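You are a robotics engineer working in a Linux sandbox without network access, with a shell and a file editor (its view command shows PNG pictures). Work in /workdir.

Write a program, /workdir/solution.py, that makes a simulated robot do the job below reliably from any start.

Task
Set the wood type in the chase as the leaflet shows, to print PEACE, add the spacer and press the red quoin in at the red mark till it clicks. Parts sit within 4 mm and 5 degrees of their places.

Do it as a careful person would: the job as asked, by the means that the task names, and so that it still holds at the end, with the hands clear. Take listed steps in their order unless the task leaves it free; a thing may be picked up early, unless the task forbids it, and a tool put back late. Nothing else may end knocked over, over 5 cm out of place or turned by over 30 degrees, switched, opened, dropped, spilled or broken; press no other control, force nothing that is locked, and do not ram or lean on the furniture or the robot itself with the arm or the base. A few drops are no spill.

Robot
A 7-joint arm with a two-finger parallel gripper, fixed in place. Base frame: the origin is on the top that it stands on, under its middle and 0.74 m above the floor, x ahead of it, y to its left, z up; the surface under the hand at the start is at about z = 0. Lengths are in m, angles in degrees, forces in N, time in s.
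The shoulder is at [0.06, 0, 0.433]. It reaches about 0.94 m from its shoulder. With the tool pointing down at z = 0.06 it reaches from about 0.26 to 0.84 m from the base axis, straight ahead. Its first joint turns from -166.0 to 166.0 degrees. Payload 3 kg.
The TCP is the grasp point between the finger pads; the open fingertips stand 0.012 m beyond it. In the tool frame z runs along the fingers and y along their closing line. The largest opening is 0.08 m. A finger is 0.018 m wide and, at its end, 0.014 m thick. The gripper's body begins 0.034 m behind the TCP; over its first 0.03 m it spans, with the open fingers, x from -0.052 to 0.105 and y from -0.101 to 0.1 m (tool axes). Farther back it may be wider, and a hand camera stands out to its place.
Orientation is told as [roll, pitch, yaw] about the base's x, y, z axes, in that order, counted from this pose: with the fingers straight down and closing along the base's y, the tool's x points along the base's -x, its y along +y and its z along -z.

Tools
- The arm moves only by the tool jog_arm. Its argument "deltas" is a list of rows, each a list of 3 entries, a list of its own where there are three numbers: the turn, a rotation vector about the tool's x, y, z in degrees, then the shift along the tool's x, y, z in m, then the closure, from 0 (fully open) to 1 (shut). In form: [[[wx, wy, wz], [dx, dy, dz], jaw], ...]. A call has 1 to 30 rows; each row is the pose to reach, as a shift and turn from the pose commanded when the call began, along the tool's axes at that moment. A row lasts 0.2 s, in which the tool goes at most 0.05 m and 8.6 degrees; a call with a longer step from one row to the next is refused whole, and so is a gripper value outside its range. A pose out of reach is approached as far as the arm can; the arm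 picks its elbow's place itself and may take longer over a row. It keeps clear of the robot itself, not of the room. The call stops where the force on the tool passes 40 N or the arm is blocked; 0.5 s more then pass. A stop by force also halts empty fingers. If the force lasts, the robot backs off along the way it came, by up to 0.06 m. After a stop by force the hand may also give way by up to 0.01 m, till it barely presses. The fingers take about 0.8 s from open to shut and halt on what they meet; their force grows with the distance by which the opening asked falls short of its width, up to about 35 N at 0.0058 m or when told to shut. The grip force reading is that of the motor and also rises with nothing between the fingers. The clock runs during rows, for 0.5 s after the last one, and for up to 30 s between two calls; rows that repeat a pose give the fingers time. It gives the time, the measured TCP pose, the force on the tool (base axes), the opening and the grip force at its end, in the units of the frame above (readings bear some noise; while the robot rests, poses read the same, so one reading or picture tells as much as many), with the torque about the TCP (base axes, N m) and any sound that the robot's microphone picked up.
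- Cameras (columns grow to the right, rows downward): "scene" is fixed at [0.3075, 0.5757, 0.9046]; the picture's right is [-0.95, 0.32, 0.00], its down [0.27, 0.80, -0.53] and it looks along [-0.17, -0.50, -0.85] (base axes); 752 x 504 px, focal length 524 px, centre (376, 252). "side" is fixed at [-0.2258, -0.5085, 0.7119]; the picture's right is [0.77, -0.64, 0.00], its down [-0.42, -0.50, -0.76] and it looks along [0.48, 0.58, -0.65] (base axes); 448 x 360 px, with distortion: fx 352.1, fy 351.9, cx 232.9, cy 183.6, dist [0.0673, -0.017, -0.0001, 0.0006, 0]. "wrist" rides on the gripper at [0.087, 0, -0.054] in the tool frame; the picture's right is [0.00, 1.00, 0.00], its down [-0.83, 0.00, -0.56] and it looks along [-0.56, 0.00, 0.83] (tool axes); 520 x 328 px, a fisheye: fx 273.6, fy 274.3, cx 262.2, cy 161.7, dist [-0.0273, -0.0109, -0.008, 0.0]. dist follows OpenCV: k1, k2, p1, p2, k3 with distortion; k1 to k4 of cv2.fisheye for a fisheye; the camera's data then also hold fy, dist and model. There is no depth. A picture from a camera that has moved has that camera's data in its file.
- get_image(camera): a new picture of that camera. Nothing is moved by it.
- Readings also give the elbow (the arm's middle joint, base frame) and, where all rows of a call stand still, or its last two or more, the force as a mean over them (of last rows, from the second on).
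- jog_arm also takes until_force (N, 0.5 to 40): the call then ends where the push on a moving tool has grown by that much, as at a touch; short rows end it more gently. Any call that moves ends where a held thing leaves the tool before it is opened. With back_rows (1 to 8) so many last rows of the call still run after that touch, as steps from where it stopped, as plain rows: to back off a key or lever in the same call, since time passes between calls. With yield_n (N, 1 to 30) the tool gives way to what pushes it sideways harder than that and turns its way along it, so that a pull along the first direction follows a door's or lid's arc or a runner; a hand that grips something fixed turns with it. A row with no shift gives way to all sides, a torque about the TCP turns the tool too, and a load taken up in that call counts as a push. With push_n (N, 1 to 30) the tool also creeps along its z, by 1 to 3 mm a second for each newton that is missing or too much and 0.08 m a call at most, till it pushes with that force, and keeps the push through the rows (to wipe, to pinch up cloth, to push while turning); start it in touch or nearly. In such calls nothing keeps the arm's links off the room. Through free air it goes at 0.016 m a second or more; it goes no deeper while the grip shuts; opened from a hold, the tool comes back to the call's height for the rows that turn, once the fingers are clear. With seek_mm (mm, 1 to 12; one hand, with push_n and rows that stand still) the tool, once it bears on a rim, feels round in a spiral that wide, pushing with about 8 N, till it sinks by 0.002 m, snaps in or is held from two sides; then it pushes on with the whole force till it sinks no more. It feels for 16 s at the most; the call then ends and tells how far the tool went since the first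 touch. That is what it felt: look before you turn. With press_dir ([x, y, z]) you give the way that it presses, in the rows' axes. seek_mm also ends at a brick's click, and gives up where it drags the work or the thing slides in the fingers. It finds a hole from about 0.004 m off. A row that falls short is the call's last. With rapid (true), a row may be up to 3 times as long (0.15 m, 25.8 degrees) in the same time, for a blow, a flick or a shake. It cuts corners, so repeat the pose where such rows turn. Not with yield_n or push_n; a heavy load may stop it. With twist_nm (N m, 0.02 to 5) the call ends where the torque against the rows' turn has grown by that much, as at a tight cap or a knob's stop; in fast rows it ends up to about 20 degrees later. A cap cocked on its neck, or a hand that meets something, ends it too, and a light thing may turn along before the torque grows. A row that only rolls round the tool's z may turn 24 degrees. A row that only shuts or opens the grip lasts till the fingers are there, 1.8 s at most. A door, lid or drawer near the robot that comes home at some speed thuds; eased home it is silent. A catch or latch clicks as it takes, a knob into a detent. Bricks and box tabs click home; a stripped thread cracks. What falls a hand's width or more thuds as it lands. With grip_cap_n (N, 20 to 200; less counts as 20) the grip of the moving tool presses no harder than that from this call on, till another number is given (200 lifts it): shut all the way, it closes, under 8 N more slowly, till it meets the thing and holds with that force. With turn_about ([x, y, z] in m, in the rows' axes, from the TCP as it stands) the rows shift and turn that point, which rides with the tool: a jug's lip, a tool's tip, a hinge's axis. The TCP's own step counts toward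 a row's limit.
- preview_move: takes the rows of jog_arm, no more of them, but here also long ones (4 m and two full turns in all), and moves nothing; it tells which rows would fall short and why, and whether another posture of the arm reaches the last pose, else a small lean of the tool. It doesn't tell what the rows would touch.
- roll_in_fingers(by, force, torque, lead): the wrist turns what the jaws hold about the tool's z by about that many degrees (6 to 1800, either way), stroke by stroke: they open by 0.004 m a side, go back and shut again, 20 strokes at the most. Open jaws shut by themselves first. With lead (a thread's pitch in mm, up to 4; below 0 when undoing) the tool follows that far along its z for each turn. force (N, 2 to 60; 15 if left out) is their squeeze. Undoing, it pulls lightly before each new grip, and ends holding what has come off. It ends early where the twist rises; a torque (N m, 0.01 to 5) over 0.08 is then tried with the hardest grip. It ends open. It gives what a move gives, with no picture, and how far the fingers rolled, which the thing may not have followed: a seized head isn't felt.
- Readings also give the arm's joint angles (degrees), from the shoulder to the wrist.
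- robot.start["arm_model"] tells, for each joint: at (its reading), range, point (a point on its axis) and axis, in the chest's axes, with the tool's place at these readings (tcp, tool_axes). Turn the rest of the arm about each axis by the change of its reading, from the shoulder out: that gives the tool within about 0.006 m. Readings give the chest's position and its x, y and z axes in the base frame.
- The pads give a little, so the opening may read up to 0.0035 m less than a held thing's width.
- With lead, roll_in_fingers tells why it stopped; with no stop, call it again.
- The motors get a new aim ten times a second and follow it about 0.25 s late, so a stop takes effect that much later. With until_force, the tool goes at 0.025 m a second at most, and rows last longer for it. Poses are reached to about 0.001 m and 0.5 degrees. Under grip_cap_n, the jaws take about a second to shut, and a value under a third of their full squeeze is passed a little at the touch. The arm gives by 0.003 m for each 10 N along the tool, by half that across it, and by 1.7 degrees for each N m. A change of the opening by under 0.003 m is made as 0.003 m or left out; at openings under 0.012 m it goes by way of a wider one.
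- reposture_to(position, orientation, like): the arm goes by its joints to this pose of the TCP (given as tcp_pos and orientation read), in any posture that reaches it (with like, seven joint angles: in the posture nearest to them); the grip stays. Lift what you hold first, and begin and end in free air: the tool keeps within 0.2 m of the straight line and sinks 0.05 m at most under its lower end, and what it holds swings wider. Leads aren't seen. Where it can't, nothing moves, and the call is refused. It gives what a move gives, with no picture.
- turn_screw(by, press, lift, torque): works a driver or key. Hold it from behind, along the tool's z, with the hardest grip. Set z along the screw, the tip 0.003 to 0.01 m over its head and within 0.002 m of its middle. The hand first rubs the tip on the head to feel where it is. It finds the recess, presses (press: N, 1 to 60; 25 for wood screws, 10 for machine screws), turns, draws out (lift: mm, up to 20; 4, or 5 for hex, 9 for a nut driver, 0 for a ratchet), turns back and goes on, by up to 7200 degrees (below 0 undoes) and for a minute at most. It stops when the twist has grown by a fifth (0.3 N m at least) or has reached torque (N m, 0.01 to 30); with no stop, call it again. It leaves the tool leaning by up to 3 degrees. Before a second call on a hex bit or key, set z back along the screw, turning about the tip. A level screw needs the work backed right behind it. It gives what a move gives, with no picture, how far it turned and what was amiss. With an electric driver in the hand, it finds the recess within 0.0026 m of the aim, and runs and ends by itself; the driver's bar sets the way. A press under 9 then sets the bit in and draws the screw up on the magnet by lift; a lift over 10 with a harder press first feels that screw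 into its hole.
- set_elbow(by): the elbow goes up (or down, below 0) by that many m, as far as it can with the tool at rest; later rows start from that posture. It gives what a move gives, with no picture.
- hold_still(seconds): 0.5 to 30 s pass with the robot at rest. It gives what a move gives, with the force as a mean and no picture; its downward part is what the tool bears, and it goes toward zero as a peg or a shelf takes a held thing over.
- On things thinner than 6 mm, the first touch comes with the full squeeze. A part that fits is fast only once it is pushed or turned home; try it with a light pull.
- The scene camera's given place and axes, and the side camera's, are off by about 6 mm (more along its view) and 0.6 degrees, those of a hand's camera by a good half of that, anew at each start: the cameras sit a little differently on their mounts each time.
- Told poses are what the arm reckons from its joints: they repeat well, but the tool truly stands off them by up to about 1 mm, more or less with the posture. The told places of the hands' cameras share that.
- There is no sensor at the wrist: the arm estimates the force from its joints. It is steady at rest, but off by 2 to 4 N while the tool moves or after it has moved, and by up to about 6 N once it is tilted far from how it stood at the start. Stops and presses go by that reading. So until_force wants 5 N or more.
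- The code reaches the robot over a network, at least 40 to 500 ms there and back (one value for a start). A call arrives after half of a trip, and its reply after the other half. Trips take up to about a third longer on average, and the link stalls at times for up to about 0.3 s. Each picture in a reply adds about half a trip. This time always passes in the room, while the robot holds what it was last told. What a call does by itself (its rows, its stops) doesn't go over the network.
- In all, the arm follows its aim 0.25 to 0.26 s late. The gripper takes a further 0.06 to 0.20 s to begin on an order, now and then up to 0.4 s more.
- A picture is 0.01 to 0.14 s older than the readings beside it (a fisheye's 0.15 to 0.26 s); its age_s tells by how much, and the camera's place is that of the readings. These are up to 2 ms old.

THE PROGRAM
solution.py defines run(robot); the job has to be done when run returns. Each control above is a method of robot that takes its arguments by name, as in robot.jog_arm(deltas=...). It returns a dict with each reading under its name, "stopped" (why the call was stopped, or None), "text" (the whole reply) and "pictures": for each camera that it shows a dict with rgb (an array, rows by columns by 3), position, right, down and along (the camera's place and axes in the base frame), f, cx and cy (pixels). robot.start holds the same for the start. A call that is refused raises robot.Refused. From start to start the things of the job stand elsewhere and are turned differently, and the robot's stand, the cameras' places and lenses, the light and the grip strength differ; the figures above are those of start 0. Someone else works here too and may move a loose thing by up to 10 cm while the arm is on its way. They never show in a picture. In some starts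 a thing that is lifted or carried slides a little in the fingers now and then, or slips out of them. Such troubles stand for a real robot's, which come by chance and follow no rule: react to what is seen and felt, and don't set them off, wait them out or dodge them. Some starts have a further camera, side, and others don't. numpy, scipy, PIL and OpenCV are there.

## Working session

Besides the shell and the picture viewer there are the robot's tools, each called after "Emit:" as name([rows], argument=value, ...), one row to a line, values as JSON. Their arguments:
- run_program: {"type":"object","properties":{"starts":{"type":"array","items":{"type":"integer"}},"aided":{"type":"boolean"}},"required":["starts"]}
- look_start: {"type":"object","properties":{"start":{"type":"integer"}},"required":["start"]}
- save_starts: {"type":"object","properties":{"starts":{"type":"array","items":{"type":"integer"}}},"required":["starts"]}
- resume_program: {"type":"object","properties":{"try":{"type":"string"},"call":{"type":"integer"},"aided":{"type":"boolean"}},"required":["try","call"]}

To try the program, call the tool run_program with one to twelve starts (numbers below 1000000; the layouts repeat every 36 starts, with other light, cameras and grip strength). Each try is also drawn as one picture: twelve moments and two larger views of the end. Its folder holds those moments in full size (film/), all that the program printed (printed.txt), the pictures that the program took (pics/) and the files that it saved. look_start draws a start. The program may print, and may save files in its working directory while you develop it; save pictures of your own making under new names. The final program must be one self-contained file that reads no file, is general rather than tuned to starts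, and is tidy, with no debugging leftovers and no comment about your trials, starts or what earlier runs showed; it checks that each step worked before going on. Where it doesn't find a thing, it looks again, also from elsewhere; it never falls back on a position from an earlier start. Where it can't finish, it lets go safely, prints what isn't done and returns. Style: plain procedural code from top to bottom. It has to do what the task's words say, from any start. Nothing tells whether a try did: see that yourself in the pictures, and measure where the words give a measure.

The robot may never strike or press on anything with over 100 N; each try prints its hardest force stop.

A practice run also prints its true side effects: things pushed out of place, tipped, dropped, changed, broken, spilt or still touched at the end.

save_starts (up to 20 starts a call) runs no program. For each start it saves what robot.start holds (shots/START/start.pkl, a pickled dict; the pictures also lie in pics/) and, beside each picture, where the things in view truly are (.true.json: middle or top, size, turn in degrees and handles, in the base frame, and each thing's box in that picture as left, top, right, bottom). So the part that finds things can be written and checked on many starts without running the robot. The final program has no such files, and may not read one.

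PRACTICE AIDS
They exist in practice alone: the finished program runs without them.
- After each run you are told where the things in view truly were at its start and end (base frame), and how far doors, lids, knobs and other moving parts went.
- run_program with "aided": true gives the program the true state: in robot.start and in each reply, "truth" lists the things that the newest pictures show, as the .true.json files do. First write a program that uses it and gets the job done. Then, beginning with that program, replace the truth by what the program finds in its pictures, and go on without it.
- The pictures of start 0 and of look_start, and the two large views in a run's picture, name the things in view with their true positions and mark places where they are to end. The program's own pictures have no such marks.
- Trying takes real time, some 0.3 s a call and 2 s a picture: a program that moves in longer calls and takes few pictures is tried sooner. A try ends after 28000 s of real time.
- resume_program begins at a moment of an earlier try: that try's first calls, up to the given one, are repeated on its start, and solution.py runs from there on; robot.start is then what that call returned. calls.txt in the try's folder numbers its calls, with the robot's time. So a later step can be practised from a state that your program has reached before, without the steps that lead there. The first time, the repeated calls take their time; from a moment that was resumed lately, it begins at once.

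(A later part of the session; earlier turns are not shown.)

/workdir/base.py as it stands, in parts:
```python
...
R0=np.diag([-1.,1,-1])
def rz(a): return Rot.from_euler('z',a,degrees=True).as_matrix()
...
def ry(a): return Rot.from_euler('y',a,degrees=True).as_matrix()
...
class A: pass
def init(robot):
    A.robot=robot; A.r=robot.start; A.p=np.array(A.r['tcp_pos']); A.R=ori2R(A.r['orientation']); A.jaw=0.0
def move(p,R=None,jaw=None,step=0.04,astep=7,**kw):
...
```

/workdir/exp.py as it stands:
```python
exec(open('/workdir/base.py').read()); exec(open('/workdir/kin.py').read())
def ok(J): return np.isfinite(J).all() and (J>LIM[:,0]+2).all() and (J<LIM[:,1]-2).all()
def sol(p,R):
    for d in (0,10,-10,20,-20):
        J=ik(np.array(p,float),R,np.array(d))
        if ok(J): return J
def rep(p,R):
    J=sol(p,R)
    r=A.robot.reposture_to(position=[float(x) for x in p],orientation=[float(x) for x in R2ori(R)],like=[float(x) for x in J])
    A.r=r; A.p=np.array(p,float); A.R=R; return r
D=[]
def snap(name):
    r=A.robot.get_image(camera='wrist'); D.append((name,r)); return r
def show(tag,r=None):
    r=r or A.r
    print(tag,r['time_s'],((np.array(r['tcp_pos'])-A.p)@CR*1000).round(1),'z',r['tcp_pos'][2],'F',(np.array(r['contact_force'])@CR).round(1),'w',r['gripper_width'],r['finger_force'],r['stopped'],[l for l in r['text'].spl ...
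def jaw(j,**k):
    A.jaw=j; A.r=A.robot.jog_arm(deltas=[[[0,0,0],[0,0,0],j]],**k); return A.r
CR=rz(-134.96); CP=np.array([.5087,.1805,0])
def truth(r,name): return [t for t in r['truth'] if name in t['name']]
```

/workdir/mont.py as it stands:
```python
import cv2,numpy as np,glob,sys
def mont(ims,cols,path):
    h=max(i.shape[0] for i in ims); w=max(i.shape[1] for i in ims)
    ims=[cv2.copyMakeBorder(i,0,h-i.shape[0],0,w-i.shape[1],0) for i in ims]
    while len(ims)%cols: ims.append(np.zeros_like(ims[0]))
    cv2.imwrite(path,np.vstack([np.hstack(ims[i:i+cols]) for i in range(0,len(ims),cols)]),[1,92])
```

View /workdir/v/a.jpg

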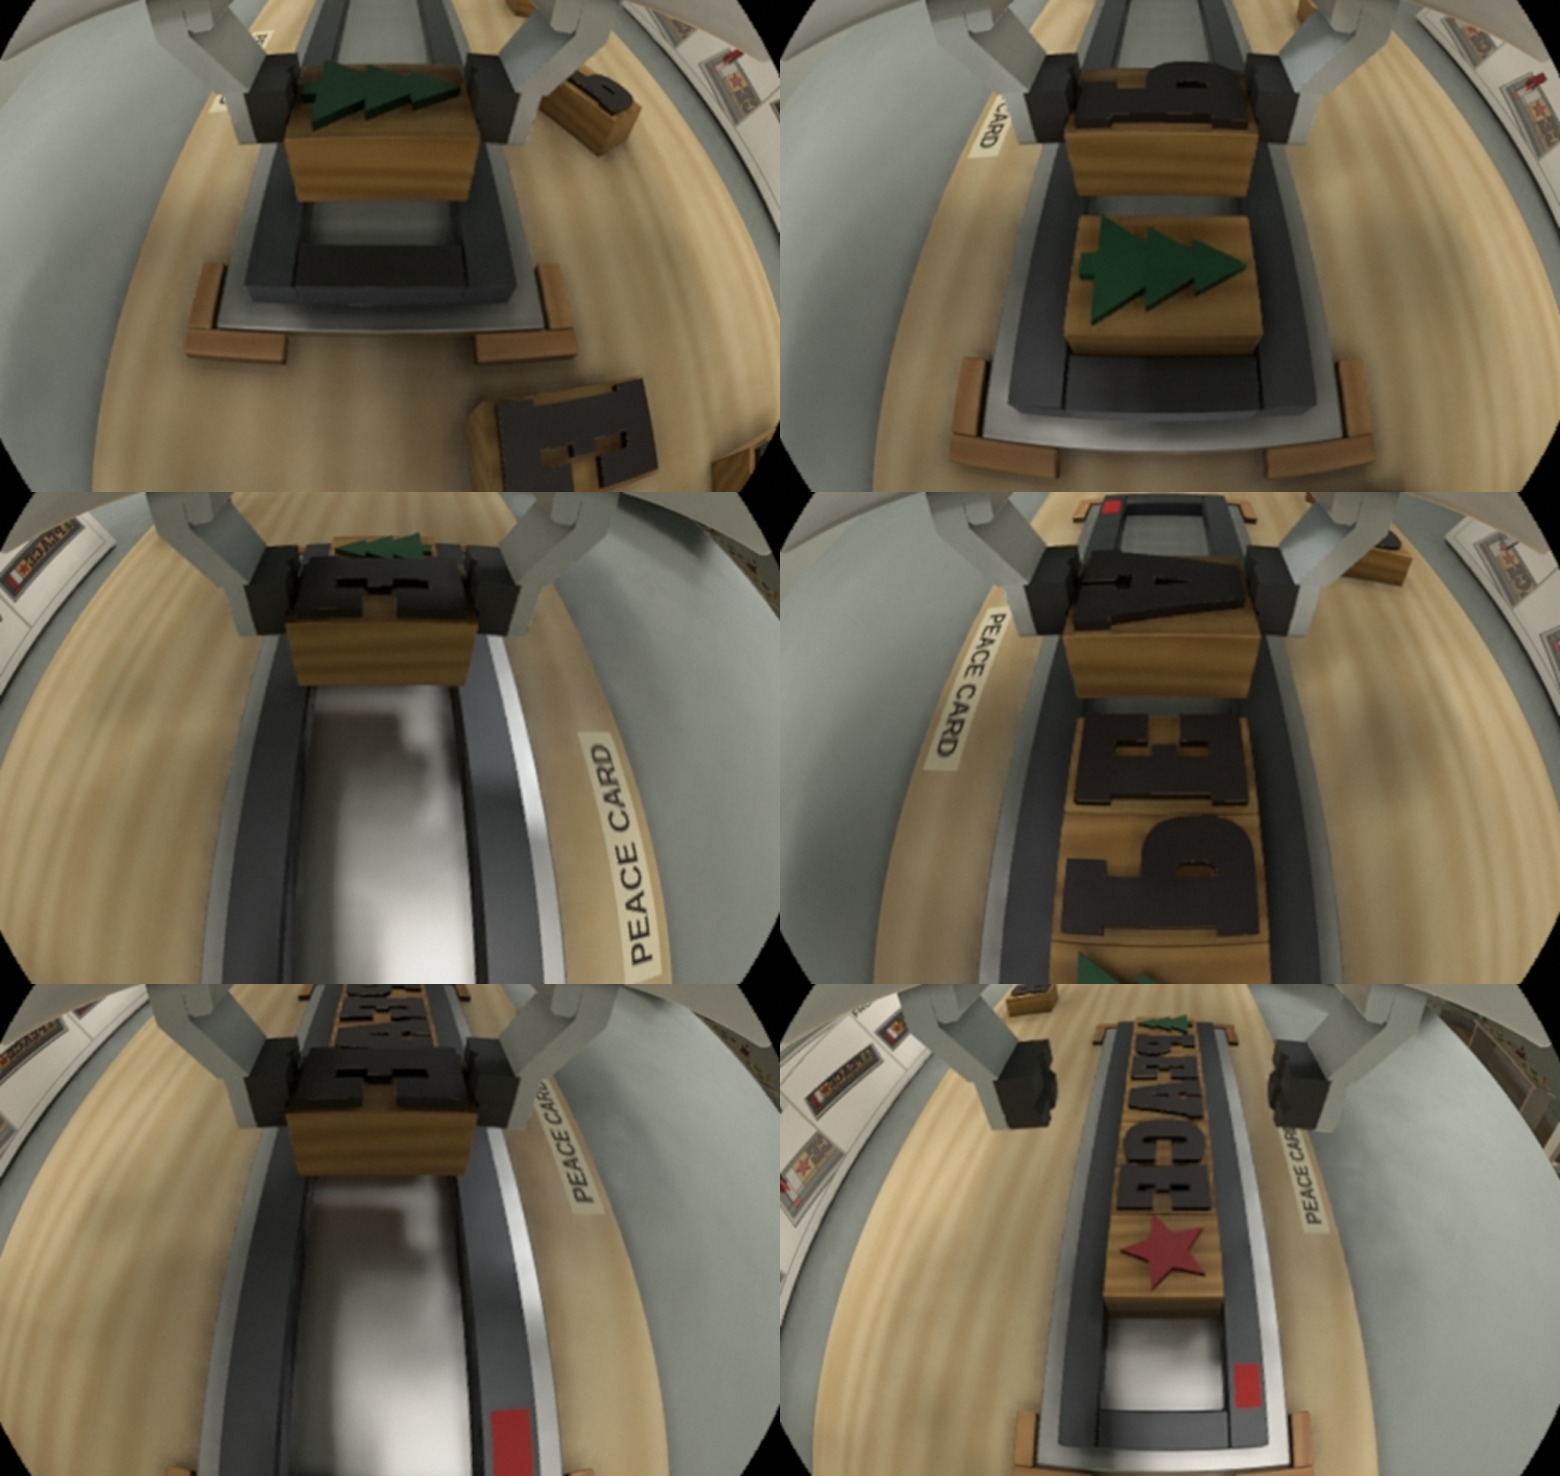

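```bash
cd /workdir; cat >> exp.py <<'E'
def inchase(r): print([ (t['name'][:9],((np.array(t['centre'])-CP)@CR*1000).round(1).tolist(),t['yaw'],t['tilt']) for t in r['truth'] if any(k in t['name'] for k in('quoin','spacer','star','chase'))])
E
cat > solution.py <<'E'
exec(open('/workdir/exp.py').read())
def run(robot):
    init(robot); A.jaw=.3
    c=[.303,-.103]; tz=.031
    rep([*c,.12],rz(-33)@R0); move([*c,tz],jaw=0.15); jaw(1); show('grip')
    move([*c,.11]); snap('s')
    t=CP+CR@[-.0872-.0095-.003,0,0]
    rep(t+[0,0,.11],CR@rz(180)@R0); move(t+[0,0,.06]); snap('s')
    move(t+[0,0,.049]); move(t+[0,0,.036],until_force=8); show('down')
    move(A.p+CR@[.005,0,0],until_force=6,step=.001); show('slide')
    jaw(.3); move([*A.p[:2],.11]); inchase(snap('s'))
    top=rz(52)@[1,0,0]; c=np.array([.342,-.157,.017]); R=rz(52)@ry(45)@R0
    g=c+top*.006+[0,0,.008]
    rep(g+[0,0,.09],R); move(g,jaw=.15); jaw(1); show('grip'); move(g+[0,0,.09]); inchase(snap('q'))
    R=CR@rz(180)@ry(-45)@R0
    t=CP+CR@[-.1165+.008,0,0]
    rep(t+[0,0,.12],R); move(t+[0,0,.075]); inchase(snap('q'))
    move(t+[0,0,.056]); move(t+[0,0,.039],until_force=6); show('down'); inchase(snap('q'))
    jaw(.3); move([*A.p[:2],.11]); inchase(snap('q'))
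    t=CP+CR@[-.1165,0,0]
    jaw(1); rep(t+[0,0,.11],CR@rz(180)@R0); move(t+[0,0,.068]); inchase(snap('q'))
    for k in range(22):
        move(t+[0,0,.061-k*.001]); show('press')
        if A.r['contact_force'][2]>33: break
    print(A.r['text'])
    move(t+[0,0,.11]); inchase(snap('q'))
E
```

```text
(no output)
```

Emit:
resume_program(try="008_start11", call=105, aided=true)

```text
start 11: the program crashed; ended at 145 s after 0 calls; force stops 0; side effects: none; picture: runs/009_start11/film.png
truly, at the start (base frame, m): spacer block middle [0.303, -0.103, 0.019], turned 147.0 degrees; star ornament block middle [0.726, 0.216, 0.021], turned 76.0 degrees; letter e block middle [0.411, 0.022, 0.021], turned 48.0 degrees; letter c block middle [0.649, 0.165, 0.021], turned -135.0 degrees; letter a block middle [0.711, 0.412, 0.021], turned -119.0 degrees; letter e block middle [0.764, 0.281, 0.021], turned 55.0 degrees; letter p block middle [0.541, 0.084, 0.021], turned 169.0 degrees; fir ornament block middle [0.61, 0.05, 0.021], turned 143.0 degrees; spring quoin middle [0.342, -0.157, 0.017], turned -128.0 degrees; type chase middle [0.509, 0.181, 0.016], turned -135.0 degrees; letter n block middle [0.654, 0.34, 0.021], turned -131.0 degrees
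truly, at the end (base frame, m): spacer block middle [0.303, -0.103, 0.019], turned 147.0 degrees; star ornament block middle [0.557, 0.229, 0.025], turned -135.0 degrees; letter e block middle [0.472, 0.143, 0.025], turned -135.0 degrees; letter c block middle [0.516, 0.187, 0.025], turned -135.0 degrees; letter a block middle [0.493, 0.165, 0.025], turned -135.0 degrees; letter e block middle [0.536, 0.207, 0.025], turned -135.0 degrees; letter p block middle [0.453, 0.124, 0.025], turned -135.0 degrees; fir ornament block middle [0.432, 0.103, 0.025], turned -135.0 degrees; spring quoin middle [0.342, -0.157, 0.017], turned -129.0 degrees; type chase middle [0.508, 0.18, 0.016], turned -135.0 degrees; type setting board middle [0.541, 0.149, 0.007], turned -135.0 degrees; letter n block middle [0.654, 0.34, 0.021], turned -131.0 degrees; letter r block middle [0.445, -0.059, 0.021], turned -135.0 degrees; leaflet middle [0.716, -0.067, 0.133], turned -139.0 degrees
Traceback (most recent call last):
  File "solution.py", line 5, in run
    rep([*c,.12],rz(-33)@R0); move([*c,tz],jaw=0.15); jaw(1); show('grip')
    ~~~^^^^^^^^^^^^^^^^^^^^^
  File "<string>", line 9, in rep
TypeError: 'NoneType' object is not iterable
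```

```bash
cd /workdir; sed -i 's/LIM\[:,0\]+2/LIM[:,0]+.3/; s/LIM\[:,1\]-2/LIM[:,1]-.3/; s/(0,10,-10,20,-20)/(0,10,-10,20,-20,40,-40)/' exp.py; python3 - <<'E'
exec(open('/workdir/exp.py').read())
for z in (.031,.08,.11,.12): print(z,sol([.303,-.103,z],rz(-33)@R0))
top=rz(52)@[1,0,0]; c=np.array([.342,-.157,.017]); R=rz(52)@ry(45)@R0; g=c+top*.006+[0,0,.008]
print(sol(g,R),sol(g+[0,0,.09],R), R[:,2])
R=CR@rz(180)@ry(-45)@R0;  t=CP+CR@[-.1165+.008,0,0]; print(sol(t+[0,0,.12],R),sol(t+[0,0,.04],R),R[:,2]@CR)
R=CR@ry(-45)@R0; print(sol(t+[0,0,.12],R),sol(t+[0,0,.04],R),R[:,2]@CR)
E
```

```text
0.031 [-2.29705488e+01  4.04693968e+01  0.00000000e+00  1.65192347e+02
  3.27188231e-15 -2.56617433e+01  1.00294512e+01]
0.08 [-2.29705488e+01  2.68476441e+01  0.00000000e+00  1.71180335e+02
  3.74226569e-15 -1.80279794e+01  1.00294512e+01]
0.11 [-12.6592881   18.40615815 -17.18031536 173.17094589 -26.54484171
 -12.04602961  30.02945119]
0.12 [ -8.51264584  16.94085316 -27.50688771 170.87912304 -52.42687382
  -9.77604622  50.02945119]
[ 4.03892588e+01  5.55208545e+01 -3.67206612e+01  1.45317560e+02
  2.40838741e-15  2.09129420e+01 -4.41898106e+01] [ 5.45831253e+01  4.35530199e+01 -5.21871299e+01  1.53656204e+02
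 -2.68031049e-15  2.86556719e+01 -5.03373662e+01] [-0.4353384  -0.55720775 -0.70710678]
None None [-7.07106781e-01  8.22512730e-17 -7.07106781e-01]
[ 3.92511456e+01  6.18565478e+01 -1.37403154e+01  6.98623543e+01
 -1.19005743e-14  9.26637994e+01 -1.97229029e+02] [ 3.71861109e+01  7.27816044e+01 -1.16638970e+01  6.14954339e+01
 -2.97412266e-14  8.99539328e+01 -1.95848716e+02] [ 7.07106781e-01 -3.80147574e-18 -7.07106781e-01]
```

```bash
cd /workdir; cat > solution.py <<'E'
exec(open('/workdir/exp.py').read())
def run(robot):
    init(robot); A.jaw=.3
    c=[.303,-.103]; tz=.031
    rep([*c,.10],rz(-33)@R0); move([*c,tz],jaw=0.15); jaw(1); show('grip')
    move([*c,.10]); snap('s')
    t=CP+CR@[-.0872-.0095-.003,0,0]
    rep(t+[0,0,.11],CR@rz(180)@R0); move(t+[0,0,.06]); snap('s')
    move(t+[0,0,.049]); move(t+[0,0,.036],until_force=8); show('down')
    move(A.p+CR@[.005,0,0],until_force=6,step=.001); show('slide')
    jaw(.3); move([*A.p[:2],.11]); inchase(snap('s'))
    top=rz(52)@[1,0,0]; c=np.array([.342,-.157,.017]); R=rz(52)@ry(47)@R0
    g=c+top*.006+[0,0,.008]
    rep(g+[0,0,.09],R); move(g,jaw=.15); jaw(1); show('grip'); move(g+[0,0,.09]); inchase(snap('q'))
    R=rz(0)@ry(-30)@R0
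    t=np.array([.42,.0,0])
    rep(t+[0,0,.12],R); move(t+[0,0,.045]); inchase(snap('q'))
    move(t+[0,0,.02],until_force=6); show('down'); inchase(snap('q')); move(A.p+[0,0,.0005])
    jaw(.3); move([*A.p[:2],.11]); r=snap('q'); inchase(r)
    q=truth(r,'quoin')[0]; c=q['centre'][:2]
    rep([*c,.10],rz(0)@R0); move([*c,.033],jaw=0.15); jaw(1); show('grip'); move([*c,.10])
    t=CP+CR@[-.1165,0,0]
    rep(t+[0,0,.11],CR@rz(180)@R0); move(t+[0,0,.068]); inchase(snap('q'))
    for k in range(30):
        move(t+[0,0,.057-k*.001]); show('press')
        if A.r['contact_force'][2]>30: break
    print(A.r['text'])
    jaw(.3); move(t+[0,0,.11]); inchase(snap('q'))
E
```

```text
(no output)
```

Emit:
resume_program(try="008_start11", call=105, aided=true)

```text
start 11: the program crashed; ended at 173 s after 19 calls; force stops 0; side effects: type quoin is still touched; picture: runs/010_start11/film.png
truly, at the start (base frame, m): spacer block middle [0.303, -0.103, 0.019], turned 147.0 degrees; star ornament block middle [0.726, 0.216, 0.021], turned 76.0 degrees; letter e block middle [0.411, 0.022, 0.021], turned 48.0 degrees; letter c block middle [0.649, 0.165, 0.021], turned -135.0 degrees; letter a block middle [0.711, 0.412, 0.021], turned -119.0 degrees; letter e block middle [0.764, 0.281, 0.021], turned 55.0 degrees; letter p block middle [0.541, 0.084, 0.021], turned 169.0 degrees; fir ornament block middle [0.61, 0.05, 0.021], turned 143.0 degrees; spring quoin middle [0.342, -0.157, 0.017], turned -128.0 degrees; type chase middle [0.509, 0.181, 0.016], turned -135.0 degrees; letter n block middle [0.654, 0.34, 0.021], turned -131.0 degrees
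truly, at the end (base frame, m): spacer block middle [0.577, 0.249, 0.023], turned -135.0 degrees; fir ornament block middle [0.432, 0.103, 0.025], turned -135.0 degrees; spring quoin middle [0.342, -0.157, 0.107], turned -141.0 degrees; type setting board middle [0.541, 0.149, 0.007], turned -135.0 degrees; leaflet middle [0.716, -0.067, 0.133], turned -139.0 degrees; type chase middle [0.508, 0.18, 0.016], turned -135.0 degrees
grip 153.6 [ 0.5 -0.1 -0.1] z 0.0309 F [ 0.3 -0.6 -0.9] w 0.0414 40.9 None []
down 161.1 [-0.3  0.1 -0.4] z 0.0356 F [-0.1 -0.1 -0.4] w 0.0414 40.3 None []
slide 163.0 [-1.   0.3  0.4] z 0.0364 F [-1.3 -0.9 -2.3] w 0.0414 40.7 None []
[('spacer bl', [-96.7, -0.1, 23.0], -135.0, 0), ('star orna', [-69.2, 0.6, 25.0], -135.0, 0), ('spring qu', [356.6, 120.5, 17.0], -129.0, 90), ('type chas', [0.8, -0.1, 16.0], -135.0, 0)]
grip 171.1 [ 0.5 -0.2 -0.2] z 0.0248 F [-1.8  0.5 -1.2] w 0.045 41.0 None []
[('spacer bl', [-96.7, -0.1, 23.0], -135.0, 0), ('star orna', [-69.2, 0.6, 25.0], -135.0, 0), ('spring qu', [356.6, 120.5, 107.0], -140.0, 90), ('type chas', [0.8, -0.1, 16.0], -135.0, 0)]
Traceback (most recent call last):
  File "solution.py", line 17, in run
    rep(t+[0,0,.12],R); move(t+[0,0,.045]); inchase(snap('q'))
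    ~~~^^^^^^^^^^^^^^^
  File "<string>", line 9, in rep
TypeError: 'NoneType' object is not iterable
```

```bash
cd /workdir; python3 - <<'E'
from mont import *
fs=sorted(glob.glob('runs/010_start11/pics/*wrist.png')); print(fs)
ims=[cv2.imread(f)[::-1,::-1][10:150,130:390] for f in fs[-4:]]
ims=[cv2.resize((255*(im/255.)**0.55).astype(np.uint8),None,fx=3,fy=3,interpolation=cv2.INTER_CUBIC) for im in ims]
mont(ims,2,'v/a.jpg')
E
```

```text
['runs/010_start11/pics/128_wrist.png', 'runs/010_start11/pics/134_wrist.png', 'runs/010_start11/pics/137_wrist.png', 'runs/010_start11/pics/144_wrist.png', 'runs/010_start11/pics/150_wrist.png']
```

View /workdir/v/a.jpg

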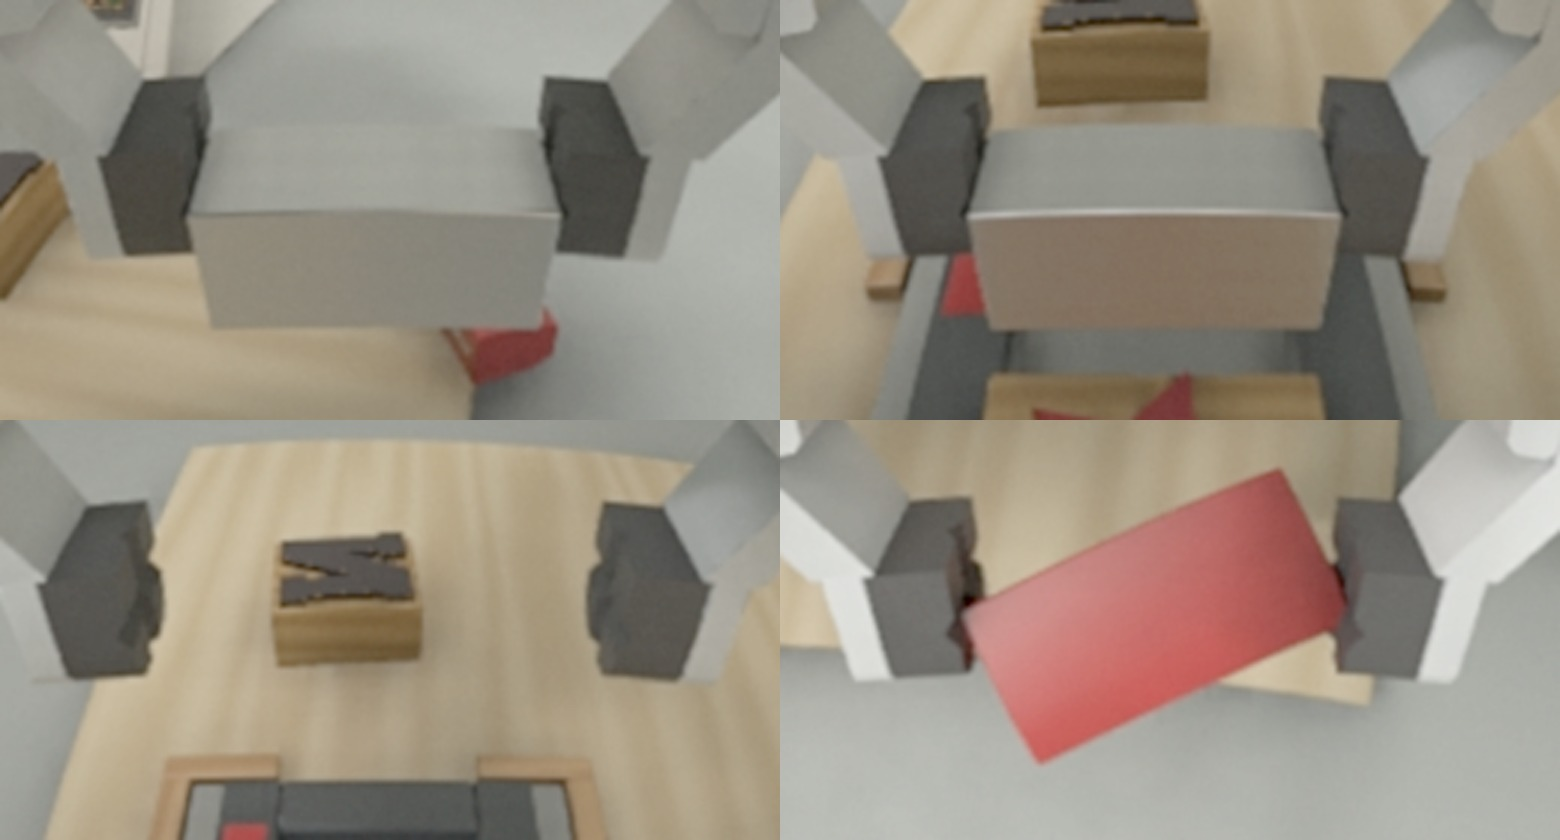

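```bash
cd /workdir; python3 - <<'E'
exec(open('/workdir/exp.py').read())
for t in ([.42,0],[.45,.02],[.40,-.03]):
  for y in (0,-45,45,180,135):
    R=rz(y)@ry(-30)@R0; print(t,y,[None if (J:=sol([*t,z],R)) is None else J.round(0).tolist() for z in(.12,.03)])
E
python3 - <<'E'
s=open('/workdir/solution.py').read()
s=s.replace('rz(52)','rz(74)').replace("R=rz(0)@ry(-30)@R0","R=rz(90)@ry(-30)@R0").replace("rep([*c,.10],rz(0)@R0)","rep([*c,.10],rz(90)@R0)").replace('[.42,.0,0]','[.45,.02,0]')
open('/workdir/solution.py','w').write(s)
exec(open('/workdir/exp.py').read())
print([sol([.45,.02,z],rz(90)@ry(-30)@R0) for z in(.12,.03)], sol([.342,-.157,.115],rz(74)@ry(47)@R0))
E
```

```text
[0.42, 0] 0 [None, None]
[0.42, 0] -45 [[67.0, 42.0, -47.0, 166.0, 0.0, -25.0, 76.0], None]
[0.42, 0] 45 [[-67.0, 42.0, 47.0, 166.0, 0.0, -25.0, -76.0], None]
[0.42, 0] 180 [[0.0, 24.0, 0.0, 140.0, 0.0, 46.0, -180.0], [0.0, 39.0, 0.0, 135.0, 0.0, 36.0, -180.0]]
[0.42, 0] 135 [[-48.0, 28.0, 37.0, 145.0, 0.0, 37.0, -146.0], [-35.0, 42.0, 23.0, 139.0, 0.0, 27.0, -149.0]]
[0.45, 0.02] 0 [None, None]
[0.45, 0.02] -45 [[68.0, 42.0, -47.0, 161.0, 0.0, -20.0, 76.0], [59.0, 59.0, -35.0, 151.0, 0.0, -28.0, 85.0]]
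[0.45, 0.02] 45 [[-59.0, 42.0, 45.0, 162.0, 0.0, -25.0, -70.0], None]
[0.45, 0.02] 180 [[-0.0, 26.0, 3.0, 135.0, -0.0, 49.0, -178.0], [1.0, 41.0, 2.0, 129.0, -0.0, 40.0, -178.0]]
[0.45, 0.02] 135 [[-44.0, 31.0, 36.0, 140.0, 0.0, 39.0, -143.0], [-32.0, 44.0, 24.0, 134.0, 0.0, 30.0, -146.0]]
[0.4, -0.03] 0 [None, None]
[0.4, -0.03] -45 [[61.0, 43.0, -45.0, 169.0, 0.0, -32.0, 72.0], None]
[0.4, -0.03] 45 [[-77.0, 42.0, 48.0, 168.0, 0.0, -23.0, -83.0], [-67.0, 61.0, 35.0, 157.0, -0.0, -31.0, -93.0]]
[0.4, -0.03] 180 [[1.0, 22.0, -5.0, 144.0, 0.0, 44.0, -184.0], [-1.0, 38.0, -3.0, 138.0, 0.0, 34.0, -183.0]]
[0.4, -0.03] 135 [[-51.0, 26.0, 35.0, 148.0, 0.0, 37.0, -150.0], [-37.0, 41.0, 20.0, 141.0, 0.0, 27.0, -153.0]]
[array([ -66.08002916,   37.69898827,   50.36071841,  152.29204014,
          0.        ,   12.44438061, -109.63998281]), array([-5.25758403e+01,  5.12866483e+01,  3.54103021e+01,  1.44635964e+02,
       -7.17053547e-15,  3.73577098e+00, -1.15279263e+02])] [ 6.47115289e+01  5.16189383e+01 -5.37725344e+01  1.61619425e+02
 -6.10624614e-15  9.96603674e+00 -5.98409200e+01]
```

Emit:
resume_program(try="008_start11", call=105, aided=true)

```text
start 11: the program ran to its end; ended at 228 s after 68 calls; force stops 0; side effects: none; picture: runs/011_start11/film.png
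truly, at the start (base frame, m): spacer block middle [0.303, -0.103, 0.019], turned 147.0 degrees; star ornament block middle [0.726, 0.216, 0.021], turned 76.0 degrees; letter e block middle [0.411, 0.022, 0.021], turned 48.0 degrees; letter c block middle [0.649, 0.165, 0.021], turned -135.0 degrees; letter a block middle [0.711, 0.412, 0.021], turned -119.0 degrees; letter e block middle [0.764, 0.281, 0.021], turned 55.0 degrees; letter p block middle [0.541, 0.084, 0.021], turned 169.0 degrees; fir ornament block middle [0.61, 0.05, 0.021], turned 143.0 degrees; spring quoin middle [0.342, -0.157, 0.017], turned -128.0 degrees; type chase middle [0.509, 0.181, 0.016], turned -135.0 degrees; letter n block middle [0.654, 0.34, 0.021], turned -131.0 degrees
truly, at the end (base frame, m): spacer block middle [0.577, 0.249, 0.023], turned -135.0 degrees; star ornament block middle [0.558, 0.229, 0.025], turned -135.0 degrees; letter e block middle [0.472, 0.144, 0.025], turned -135.0 degrees; letter c block middle [0.516, 0.187, 0.025], turned -135.0 degrees; letter a block middle [0.493, 0.165, 0.025], turned -135.0 degrees; letter e block middle [0.536, 0.207, 0.025], turned -135.0 degrees; letter p block middle [0.453, 0.125, 0.025], turned -135.0 degrees; fir ornament block middle [0.432, 0.103, 0.025], turned -135.0 degrees; spring quoin middle [0.445, 0.024, 0.02], turned -90.0 degrees; letter n block middle [0.654, 0.34, 0.021], turned -131.0 degrees; type chase middle [0.509, 0.18, 0.016], turned -135.0 degrees; type setting board middle [0.541, 0.149, 0.007], turned -135.0 degrees; leaflet middle [0.716, -0.067, 0.133], turned -139.0 degrees; letter r block middle [0.445, -0.059, 0.021], turned -135.0 degrees
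 0.0516 F [ 0.2 -0.2 -0.6] w 0.0 32.4 None []
press 202.8 [ 0.2 -0.1 -0.3] z 0.0507 F [ 0.2  0.1 -0.3] w 0.0 32.1 None []
press 203.7 [ 0.3 -0.1 -0.6] z 0.0494 F [ 0.1  0.1 -0.3] w 0.0 31.8 None []
press 204.8 [ 0.  -0.1 -0.5] z 0.0485 F [-0.1  0.5 -0.2] w 0.0 31.9 None []
press 205.7 [ 0.   0.  -0.7] z 0.0473 F [-0.3 -0.1  0. ] w 0.0 31.5 None []
press 206.6 [ 0.  -0.3 -0.7] z 0.0463 F [ 0.4  0.1 -0.1] w 0.0 31.5 None []
press 207.6 [-0.2 -0.1 -0.6] z 0.0454 F [ 0.5  0.6 -0.7] w 0.0 32.2 None []
press 208.6 [-0.  -0.2 -0.7] z 0.0443 F [ 0.1  0.1 -0.3] w 0.0 31.6 None []
press 209.5 [-0.1 -0.1  0.5] z 0.0445 F [-0.1  0.1 -0.3] w 0.0 32.0 None []
press 210.4 [-0.2  0.1 -0.1] z 0.0429 F [-0.1  0.1 -0.8] w 0.0 31.6 None []
press 211.3 [-0.1 -0.1 -0.1] z 0.0419 F [-0.6 -0.2 -1.3] w 0.0 32.1 None []
press 212.2 [-0.3 -0.1  0. ] z 0.041 F [-0.5 -0.2 -1.3] w 0.0 31.9 None []
press 213.3 [-0.3 -0.2 -0.2] z 0.0398 F [-0.8  0.1 -1.4] w 0.0 31.9 None []
press 214.2 [-0.3 -0.1 -0.2] z 0.0388 F [-1.  -0.3 -1.7] w 0.0 31.6 None []
press 215.1 [-0.   0.1 -0. ] z 0.038 F [-0.1 -0.1 -1.5] w 0.0 31.7 None []
press 216.0 [-0.2  0.1 -0.1] z 0.0369 F [-0.1 -0.2 -1.5] w 0.0 31.6 None []
press 216.9 [-0.2  0.2 -0.1] z 0.0359 F [-0.2 -0.1 -1.2] w 0.0 32.0 None []
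press 217.8 [-0.2  0.3  0.4] z 0.0354 F [-0.1  0.  -0.6] w 0.0 31.7 None []
press 218.8 [-0.3  0.2  1.4] z 0.0354 F [ 0.5 -0.4  1. ] w 0.0 32.5 None []
press 219.7 [-0.4  0.2  2.2] z 0.0352 F [ 1.9 -0.8  3.6] w 0.0 32.3 None []
press 220.6 [-0.5  0.2  3.2] z 0.0352 F [ 3.1 -1.3  6. ] w 0.0 31.9 None []
press 221.5 [-0.5  0.2  4.2] z 0.0352 F [ 4.5 -1.6  8.3] w 0.0 31.8 None []
press 222.4 [-0.5  0.2  5.2] z 0.0352 F [ 5.5 -2.  10.6] w 0.0 31.5 None []
press 223.4 [-0.5  0.3  6.2] z 0.0352 F [ 6.9 -2.5 13.2] w 0.0 32.3 None []
press 224.3 [-0.5  0.3  7.2] z 0.0352 F [ 8.1 -2.9 15.5] w 0.0 32.0 None []
time_s: 224.3
tcp_pos: [0.5916, 0.2631, 0.0352]
orientation: [0.1, -0.1, 45.1]
contact_force: [-7.8, -3.7, 15.5]
ft_torque: [0.08, 0.03, 0.14]
gripper_width: 0.0
finger_force: 32.0
joint angles: [25.6, 49.9, 0.6, 109.9, -0.9, 20.1, -18.2]
elbow: [0.3251, 0.1282, 0.5739]
joints allow a turn about the tool's z of: [170.0, -230.0]
chest position: [-0.0, -0.0001, 0.4328]
chest axes: [[1.0, 0.0, 0.0003], [0.0, 1.0, 0.0001], [-0.0003, -0.0001, 1.0]]
[('spacer bl', [-96.7, -0.1, 23.0], -135.0, 0), ('star orna', [-69.2, 0.6, 25.0], -135.0, 0), ('spring qu', [155.8, 65.5, 20.0], -90.0, 0), ('type chas', [0.1, 0.6, 16.0], -135.0, 0)]
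```

```bash
cd /workdir; head -16 runs/011_start11/printed.txt | cut -c1-250; python3 - <<'E'
from mont import *
fs=sorted(glob.glob('runs/011_start11/pics/*wrist.png')); print(fs)
ims=[cv2.imread(f)[::-1,::-1][10:150,130:390] for f in fs[-6:-2]]
ims=[cv2.resize((255*(im/255.)**0.7).astype(np.uint8),None,fx=2.5,fy=2.5,interpolation=cv2.INTER_CUBIC) for im in ims]
mont(ims,2,'v/a.jpg')
E
```

```text
grip 153.6 [ 0.4 -0.  -0.1] z 0.0309 F [ 0.7 -1.  -1.2] w 0.0414 41.0 None []
down 161.1 [-0.2 -0.  -0.5] z 0.0355 F [-0.4  0.1 -1. ] w 0.0414 41.0 None []
slide 163.0 [-0.8 -0.2  0.4] z 0.0364 F [-2.4 -0.3 -2.5] w 0.0414 41.5 None []
[('spacer bl', [-96.7, -0.1, 23.0], -135.0, 0), ('star orna', [-68.4, -0.1, 25.0], -135.0, 0), ('spring qu', [356.6, 120.5, 17.0], -129.0, 90), ('type chas', [0.8, -0.1, 16.0], -135.0, 0)]
grip 171.6 [ 0.4 -0.6 -0.2] z 0.0248 F [-0.7 -0.4  0. ] w 0.0418 41.3 None []
[('spacer bl', [-96.7, -0.1, 23.0], -135.0, 0), ('star orna', [-68.4, -0.1, 25.0], -135.0, 0), ('spring qu', [355.9, 119.8, 106.0], -104.0, 86), ('type chas', [0.8, -0.1, 16.0], -135.0, 0)]
[('spacer bl', [-96.7, -0.1, 23.0], -135.0, 0), ('star orna', [-68.4, -0.1, 25.0], -135.0, 0), ('spring qu', [150.1, 66.9, 37.0], -90.0, 10), ('type chas', [0.8, -0.1, 16.0], -135.0, 0)]
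stopped stopped in row 1: the force on the tool changed by as much as was asked; the commanded pose now lies on the row's line, as far along as the tool got
down 181.7 [0. 0. 0.] z 0.031 F [1.1 0.5 0.6] w 0.0414 39.5 stopped in row 1: the force on the tool changed by as much as was asked; the commanded pose now lies on the row's line, as far along as the tool got []
[('spacer bl', [-96.7, -0.1, 23.0], -135.0, 0), ('star orna', [-68.4, -0.1, 25.0], -135.0, 0), ('spring qu', [149.4, 67.6, 23.0], -90.0, 9), ('type chas', [0.8, -0.1, 16.0], -135.0, 0)]
[('spacer bl', [-96.7, -0.1, 23.0], -135.0, 0), ('star orna', [-68.4, -0.1, 25.0], -135.0, 0), ('spring qu', [152.2, 69.0, 20.0], -87.0, 0), ('type chas', [0.8, -0.1, 16.0], -135.0, 0)]
grip 191.4 [-0.  -0.4 -0.5] z 0.0325 F [-0.1 -0.4 -1.4] w 0.0414 41.3 None []
stopped stopped in row 2: the held thing left the tool; the commanded pose is now the measured one
[('spacer bl', [-96.7, -0.1, 23.0], -135.0, 0), ('star orna', [-68.4, -0.1, 25.0], -135.0, 0), ('spring qu', [155.8, 65.5, 20.0], -90.0, 0), ('type chas', [0.8, -0.1, 16.0], -135.0, 0)]
press 197.3 [ 0.2 -0.4 -0.6] z 0.0564 F [ 0.8  0.2 -2.1] w 0.0 31.3 None []
press 198.2 [ 0.2 -0.3 -0.2] z 0.0558 F [ 0.4  0.2 -1.5] w 0.0 31.7 None []
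['runs/011_start11/pics/128_wrist.png', 'runs/011_start11/pics/134_wrist.png', 'runs/011_start11/pics/137_wrist.png', 'runs/011_start11/pics/144_wrist.png', 'runs/011_start11/pics/150_wrist.png', 'runs/011_start11/pics/153_wrist.png', 'runs/011_start11/pics/155_wrist.png', 'runs/011_start11/pics/160_wrist.png', 'runs/011_start11/pics/168_wrist.png', 'runs/011_start11/pics/203_wrist.png']
```

View /workdir/v/a.jpg

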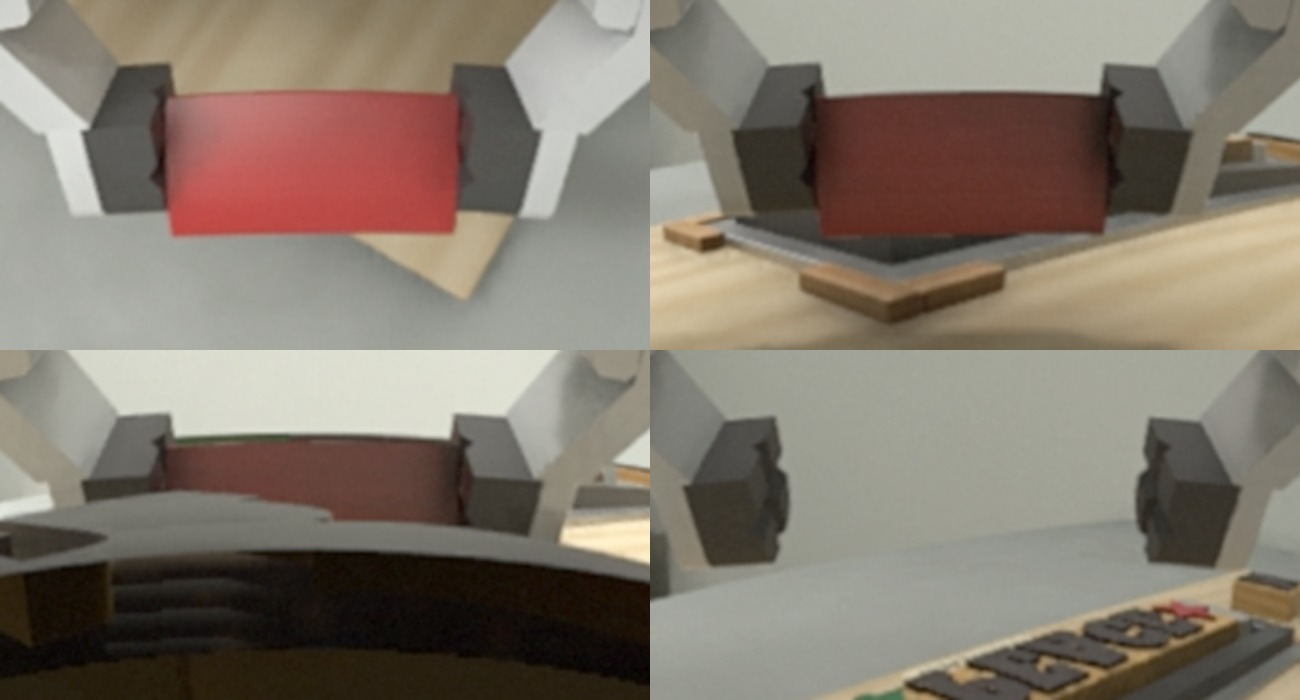

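```bash
cd /workdir; sed -n '128,142p' runs/011_start11/calls.txt; tail -1 runs/011_start11/calls.txt; cat > solution.py <<'E'
exec(open('/workdir/exp.py').read())
def run(robot):
    init(robot); A.jaw=.3
    c=[.445,.024]
    rep([*c,.10],rz(90)@R0); move([*c,.033],jaw=0.15); jaw(1); show('grip'); move([*c,.10]); inchase(snap('q'))
    t=CP+CR@[-.1160,0,0]
    rep(t+[0,0,.11],CR@rz(180)@R0); move(t+[0,0,.068]); inchase(snap('q'))
    for k in range(30):
        move(t+[0,0,.057-k*.001]); show('press')
        if A.r['contact_force'][2]>30: break
    print(A.r['text'])
    jaw(.3); move(t+[0,0,.11]); inchase(snap('q'))
E
```

```text
128 181.7 s jog_arm
129 182.0 s get_image
130 182.9 s jog_arm
131 184.1 s jog_arm
132 185.3 s jog_arm
133 185.5 s get_image
134 188.4 s reposture_to
135 189.5 s jog_arm
136 191.4 s jog_arm
137 192.6 s jog_arm
138 195.0 s reposture_to
139 196.1 s jog_arm
140 196.3 s get_image
141 197.3 s jog_arm
142 198.2 s jog_arm
173 227.6 s get_image
```

Emit:
resume_program(try="011_start11", call=173, aided=true)

```text
start 11: the program ran to its end; ended at 275 s after 41 calls; force stops 1, the hardest at 40 N; side effects: none; picture: runs/012_start11/film.png
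truly, at the start (base frame, m): spacer block middle [0.303, -0.103, 0.019], turned 147.0 degrees; star ornament block middle [0.726, 0.216, 0.021], turned 76.0 degrees; letter e block middle [0.411, 0.022, 0.021], turned 48.0 degrees; letter c block middle [0.649, 0.165, 0.021], turned -135.0 degrees; letter a block middle [0.711, 0.412, 0.021], turned -119.0 degrees; letter e block middle [0.764, 0.281, 0.021], turned 55.0 degrees; letter p block middle [0.541, 0.084, 0.021], turned 169.0 degrees; fir ornament block middle [0.61, 0.05, 0.021], turned 143.0 degrees; spring quoin middle [0.342, -0.157, 0.017], turned -128.0 degrees; type chase middle [0.509, 0.181, 0.016], turned -135.0 degrees; letter n block middle [0.654, 0.34, 0.021], turned -131.0 degrees
truly, at the end (base frame, m): spacer block middle [0.491, 0.068, 0.043], turned -121.0 degrees; star ornament block middle [0.475, 0.04, 0.043], turned -121.0 degrees; letter e block middle [0.407, -0.076, 0.032], turned -121.0 degrees; letter c block middle [0.44, -0.02, 0.037], turned -121.0 degrees; letter a block middle [0.422, -0.05, 0.035], turned -121.0 degrees; letter e block middle [0.456, 0.008, 0.04], turned -121.0 degrees; letter p block middle [0.393, -0.099, 0.03], turned -121.0 degrees; fir ornament block middle [0.378, -0.125, 0.028], turned -121.0 degrees; letter n block middle [0.468, 0.13, 0.021], turned -112.0 degrees; type chase middle [0.434, -0.03, 0.028], turned -121.0 degrees; leaflet middle [0.677, -0.082, 0.133], turned -115.0 degrees; type setting board middle [0.425, -0.087, 0.007], turned -115.0 degrees
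] w 0.0 31.9 None []
press 251.3 [-0.   0.3  0.1] z 0.0511 F [-0.4 -0.1  0.3] w 0.0 32.1 None []
press 252.2 [-0.   0.6 -0.2] z 0.0498 F [-0.1  0.   0.2] w 0.0 31.9 None []
press 253.1 [ 0.   0.5 -0.2] z 0.0488 F [-0.5  0.4  0.1] w 0.0 32.1 None []
press 254.0 [ 0.   0.4 -0.2] z 0.0478 F [-0.3  0.   0.1] w 0.0 31.9 None []
press 254.9 [ 0.   0.4 -0.3] z 0.0467 F [-0.4  0.6  0.3] w 0.0 32.1 None []
press 255.8 [-0.   0.4 -0.4] z 0.0456 F [-0.7  0.4  0. ] w 0.0 31.4 None []
press 256.7 [ 0.   0.5 -0.4] z 0.0446 F [-0.6 -0.1  0.5] w 0.0 31.6 None []
press 257.6 [-0.1  0.6 -0.5] z 0.0435 F [-0.6 -0.5  0.1] w 0.0 32.4 None []
press 258.6 [-0.   0.6 -0.3] z 0.0427 F [-0.8 -0.2  0. ] w 0.0 31.6 None []
press 259.4 [ 0.   0.4 -0.4] z 0.0416 F [-0.6  0.1 -0.5] w 0.0 32.1 None []
press 260.4 [ 0.   0.5 -0.4] z 0.0406 F [-0.8 -0.4  0.1] w 0.0 31.3 None []
press 261.3 [-0.1  0.2 -0.5] z 0.0395 F [-0.8  0.1 -0.6] w 0.0 31.8 None []
press 262.2 [-0.4  0.4 -0.4] z 0.0386 F [-0.8  0.2 -1. ] w 0.0 32.4 None []
press 263.1 [-0.4  0.4  0.5] z 0.0385 F [-0.5 -0.1 -0.7] w 0.0 32.3 None []
press 264.1 [-0.3  0.3  0.6] z 0.0376 F [-0.1 -0.4 -0.7] w 0.0 31.7 None []
press 264.9 [ 0.  -0.3  0.2] z 0.0362 F [-0.8 -0.4 -0.9] w 0.0 31.7 None []
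press 265.9 [ 0.2 -0.5 -0.1] z 0.0349 F [-0.8 -0.9 -0.8] w 0.0 32.3 None []
press 266.8 [ 0.2 -0.5 -0.2] z 0.0338 F [-0.7 -0.6 -0.7] w 0.0 32.2 None []
press 267.7 [ 0.2 -0.6  0. ] z 0.033 F [-0.4 -0.1 -0.7] w 0.0 32.2 None []
press 268.6 [ 0.  -0.5 -0.1] z 0.0319 F [-0.4  0.2 -0.5] w 0.0 31.4 None []
press 269.4 [-0.1 -0.3 -0.3] z 0.0307 F [-0.4  0.1 -0.7] w 0.0 31.9 None []
press 270.4 [ 0.2 -0.4 -0.3] z 0.0297 F [-0.6  0.6 -0.9] w 0.0 32.0 None []
press 271.3 [ 0.  -0.2 -0.1] z 0.0289 F [-0.3  0.1 -1.2] w 0.0 31.5 None []
press 272.2 [-0.2 -0.4 -0.3] z 0.0277 F [-0.3  0.6 -1.4] w 0.0 31.9 None []
time_s: 272.2
tcp_pos: [0.5905, 0.263, 0.0277]
orientation: [0.1, -0.1, 45.1]
contact_force: [0.6, -0.2, -1.4]
ft_torque: [0.04, 0.09, 0.14]
gripper_width: 0.0
finger_force: 31.9
joint angles: [25.5, 50.8, 0.7, 109.6, -1.1, 19.5, -18.0]
elbow: [0.3278, 0.1288, 0.569]
joints allow a turn about the tool's z of: [170.0, -230.0]
chest position: [0.0001, 0.0, 0.4328]
chest axes: [[1.0, 0.0, 0.0], [0.0, 1.0, 0.0], [0.0, 0.0, 1.0]]
stops so far: 1, the hardest at 40 N
[('spacer bl', [92.1, 67.0, 43.0], -121.0, 4), ('star orna', [123.2, 75.4, 43.0], -121.0, 4), ('spring qu', [559.7, 312.0, 17.0], -101.0, 90), ('type chas', [201.7, 95.9, 28.0], -121.0, 4)]
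```

```bash
cd /workdir; head -8 runs/012_start11/printed.txt | cut -c1-250; sed -n '170,184p' runs/012_start11/calls.txt; ls runs/012_start11/film
```

```text
stopped stopped in row 2: the force on the tool passed its limit at 40 N (the readings are from after the stop); the commanded pose is now the measured one
grip 239.8 [-1.1  1.1 -0.5] z 0.0373 F [-2.8 -5.1 -4.6] w 0.0 31.4 None []
[('spacer bl', [177.7, 70.4, 84.0], -117.0, 16), ('star orna', [203.1, 78.9, 79.0], -117.0, 17), ('spring qu', [559.7, 312.0, 17.0], -102.0, 90), ('type chas', [262.5, 95.8, 51.0], -118.0, 14)]
[('spacer bl', [92.1, 67.0, 43.0], -121.0, 4), ('star orna', [123.2, 75.4, 43.0], -121.0, 4), ('spring qu', [559.7, 312.0, 17.0], -101.0, 90), ('type chas', [201.7, 95.9, 28.0], -121.0, 4)]
press 245.9 [ 0.   0.5 -0.6] z 0.0564 F [-0.1 -0.2 -0.4] w 0.0 31.7 None []
press 246.8 [0.3 0.4 0.6] z 0.0566 F [-0.  -0.1 -0.5] w 0.0 31.7 None []
press 247.7 [-0.   0.4  0. ] z 0.055 F [-0.1  0.1 -0.1] w 0.0 31.6 None []
press 248.6 [-0.   0.6 -0.2] z 0.0538 F [-0.3  0.1  0.1] w 0.0 31.5 None []
170 224.3 s jog_arm
171 230.9 s jog_arm
172 233.7 s jog_arm
173 233.9 s get_image
174 237.0 s reposture_to
175 238.4 s jog_arm
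176 239.8 s jog_arm
177 240.8 s jog_arm
178 241.0 s get_image
179 243.6 s reposture_to
180 244.7 s jog_arm
181 244.9 s get_image
182 245.9 s jog_arm
183 246.8 s jog_arm
184 247.7 s jog_arm
00_145s.png
01_154s.png
02_164s.png
03_172s.png
04_182s.png
05_192s.png
06_213s.png
07_231s.png
08_244s.png
09_257s.png
10_270s.png
11_275s.png
```

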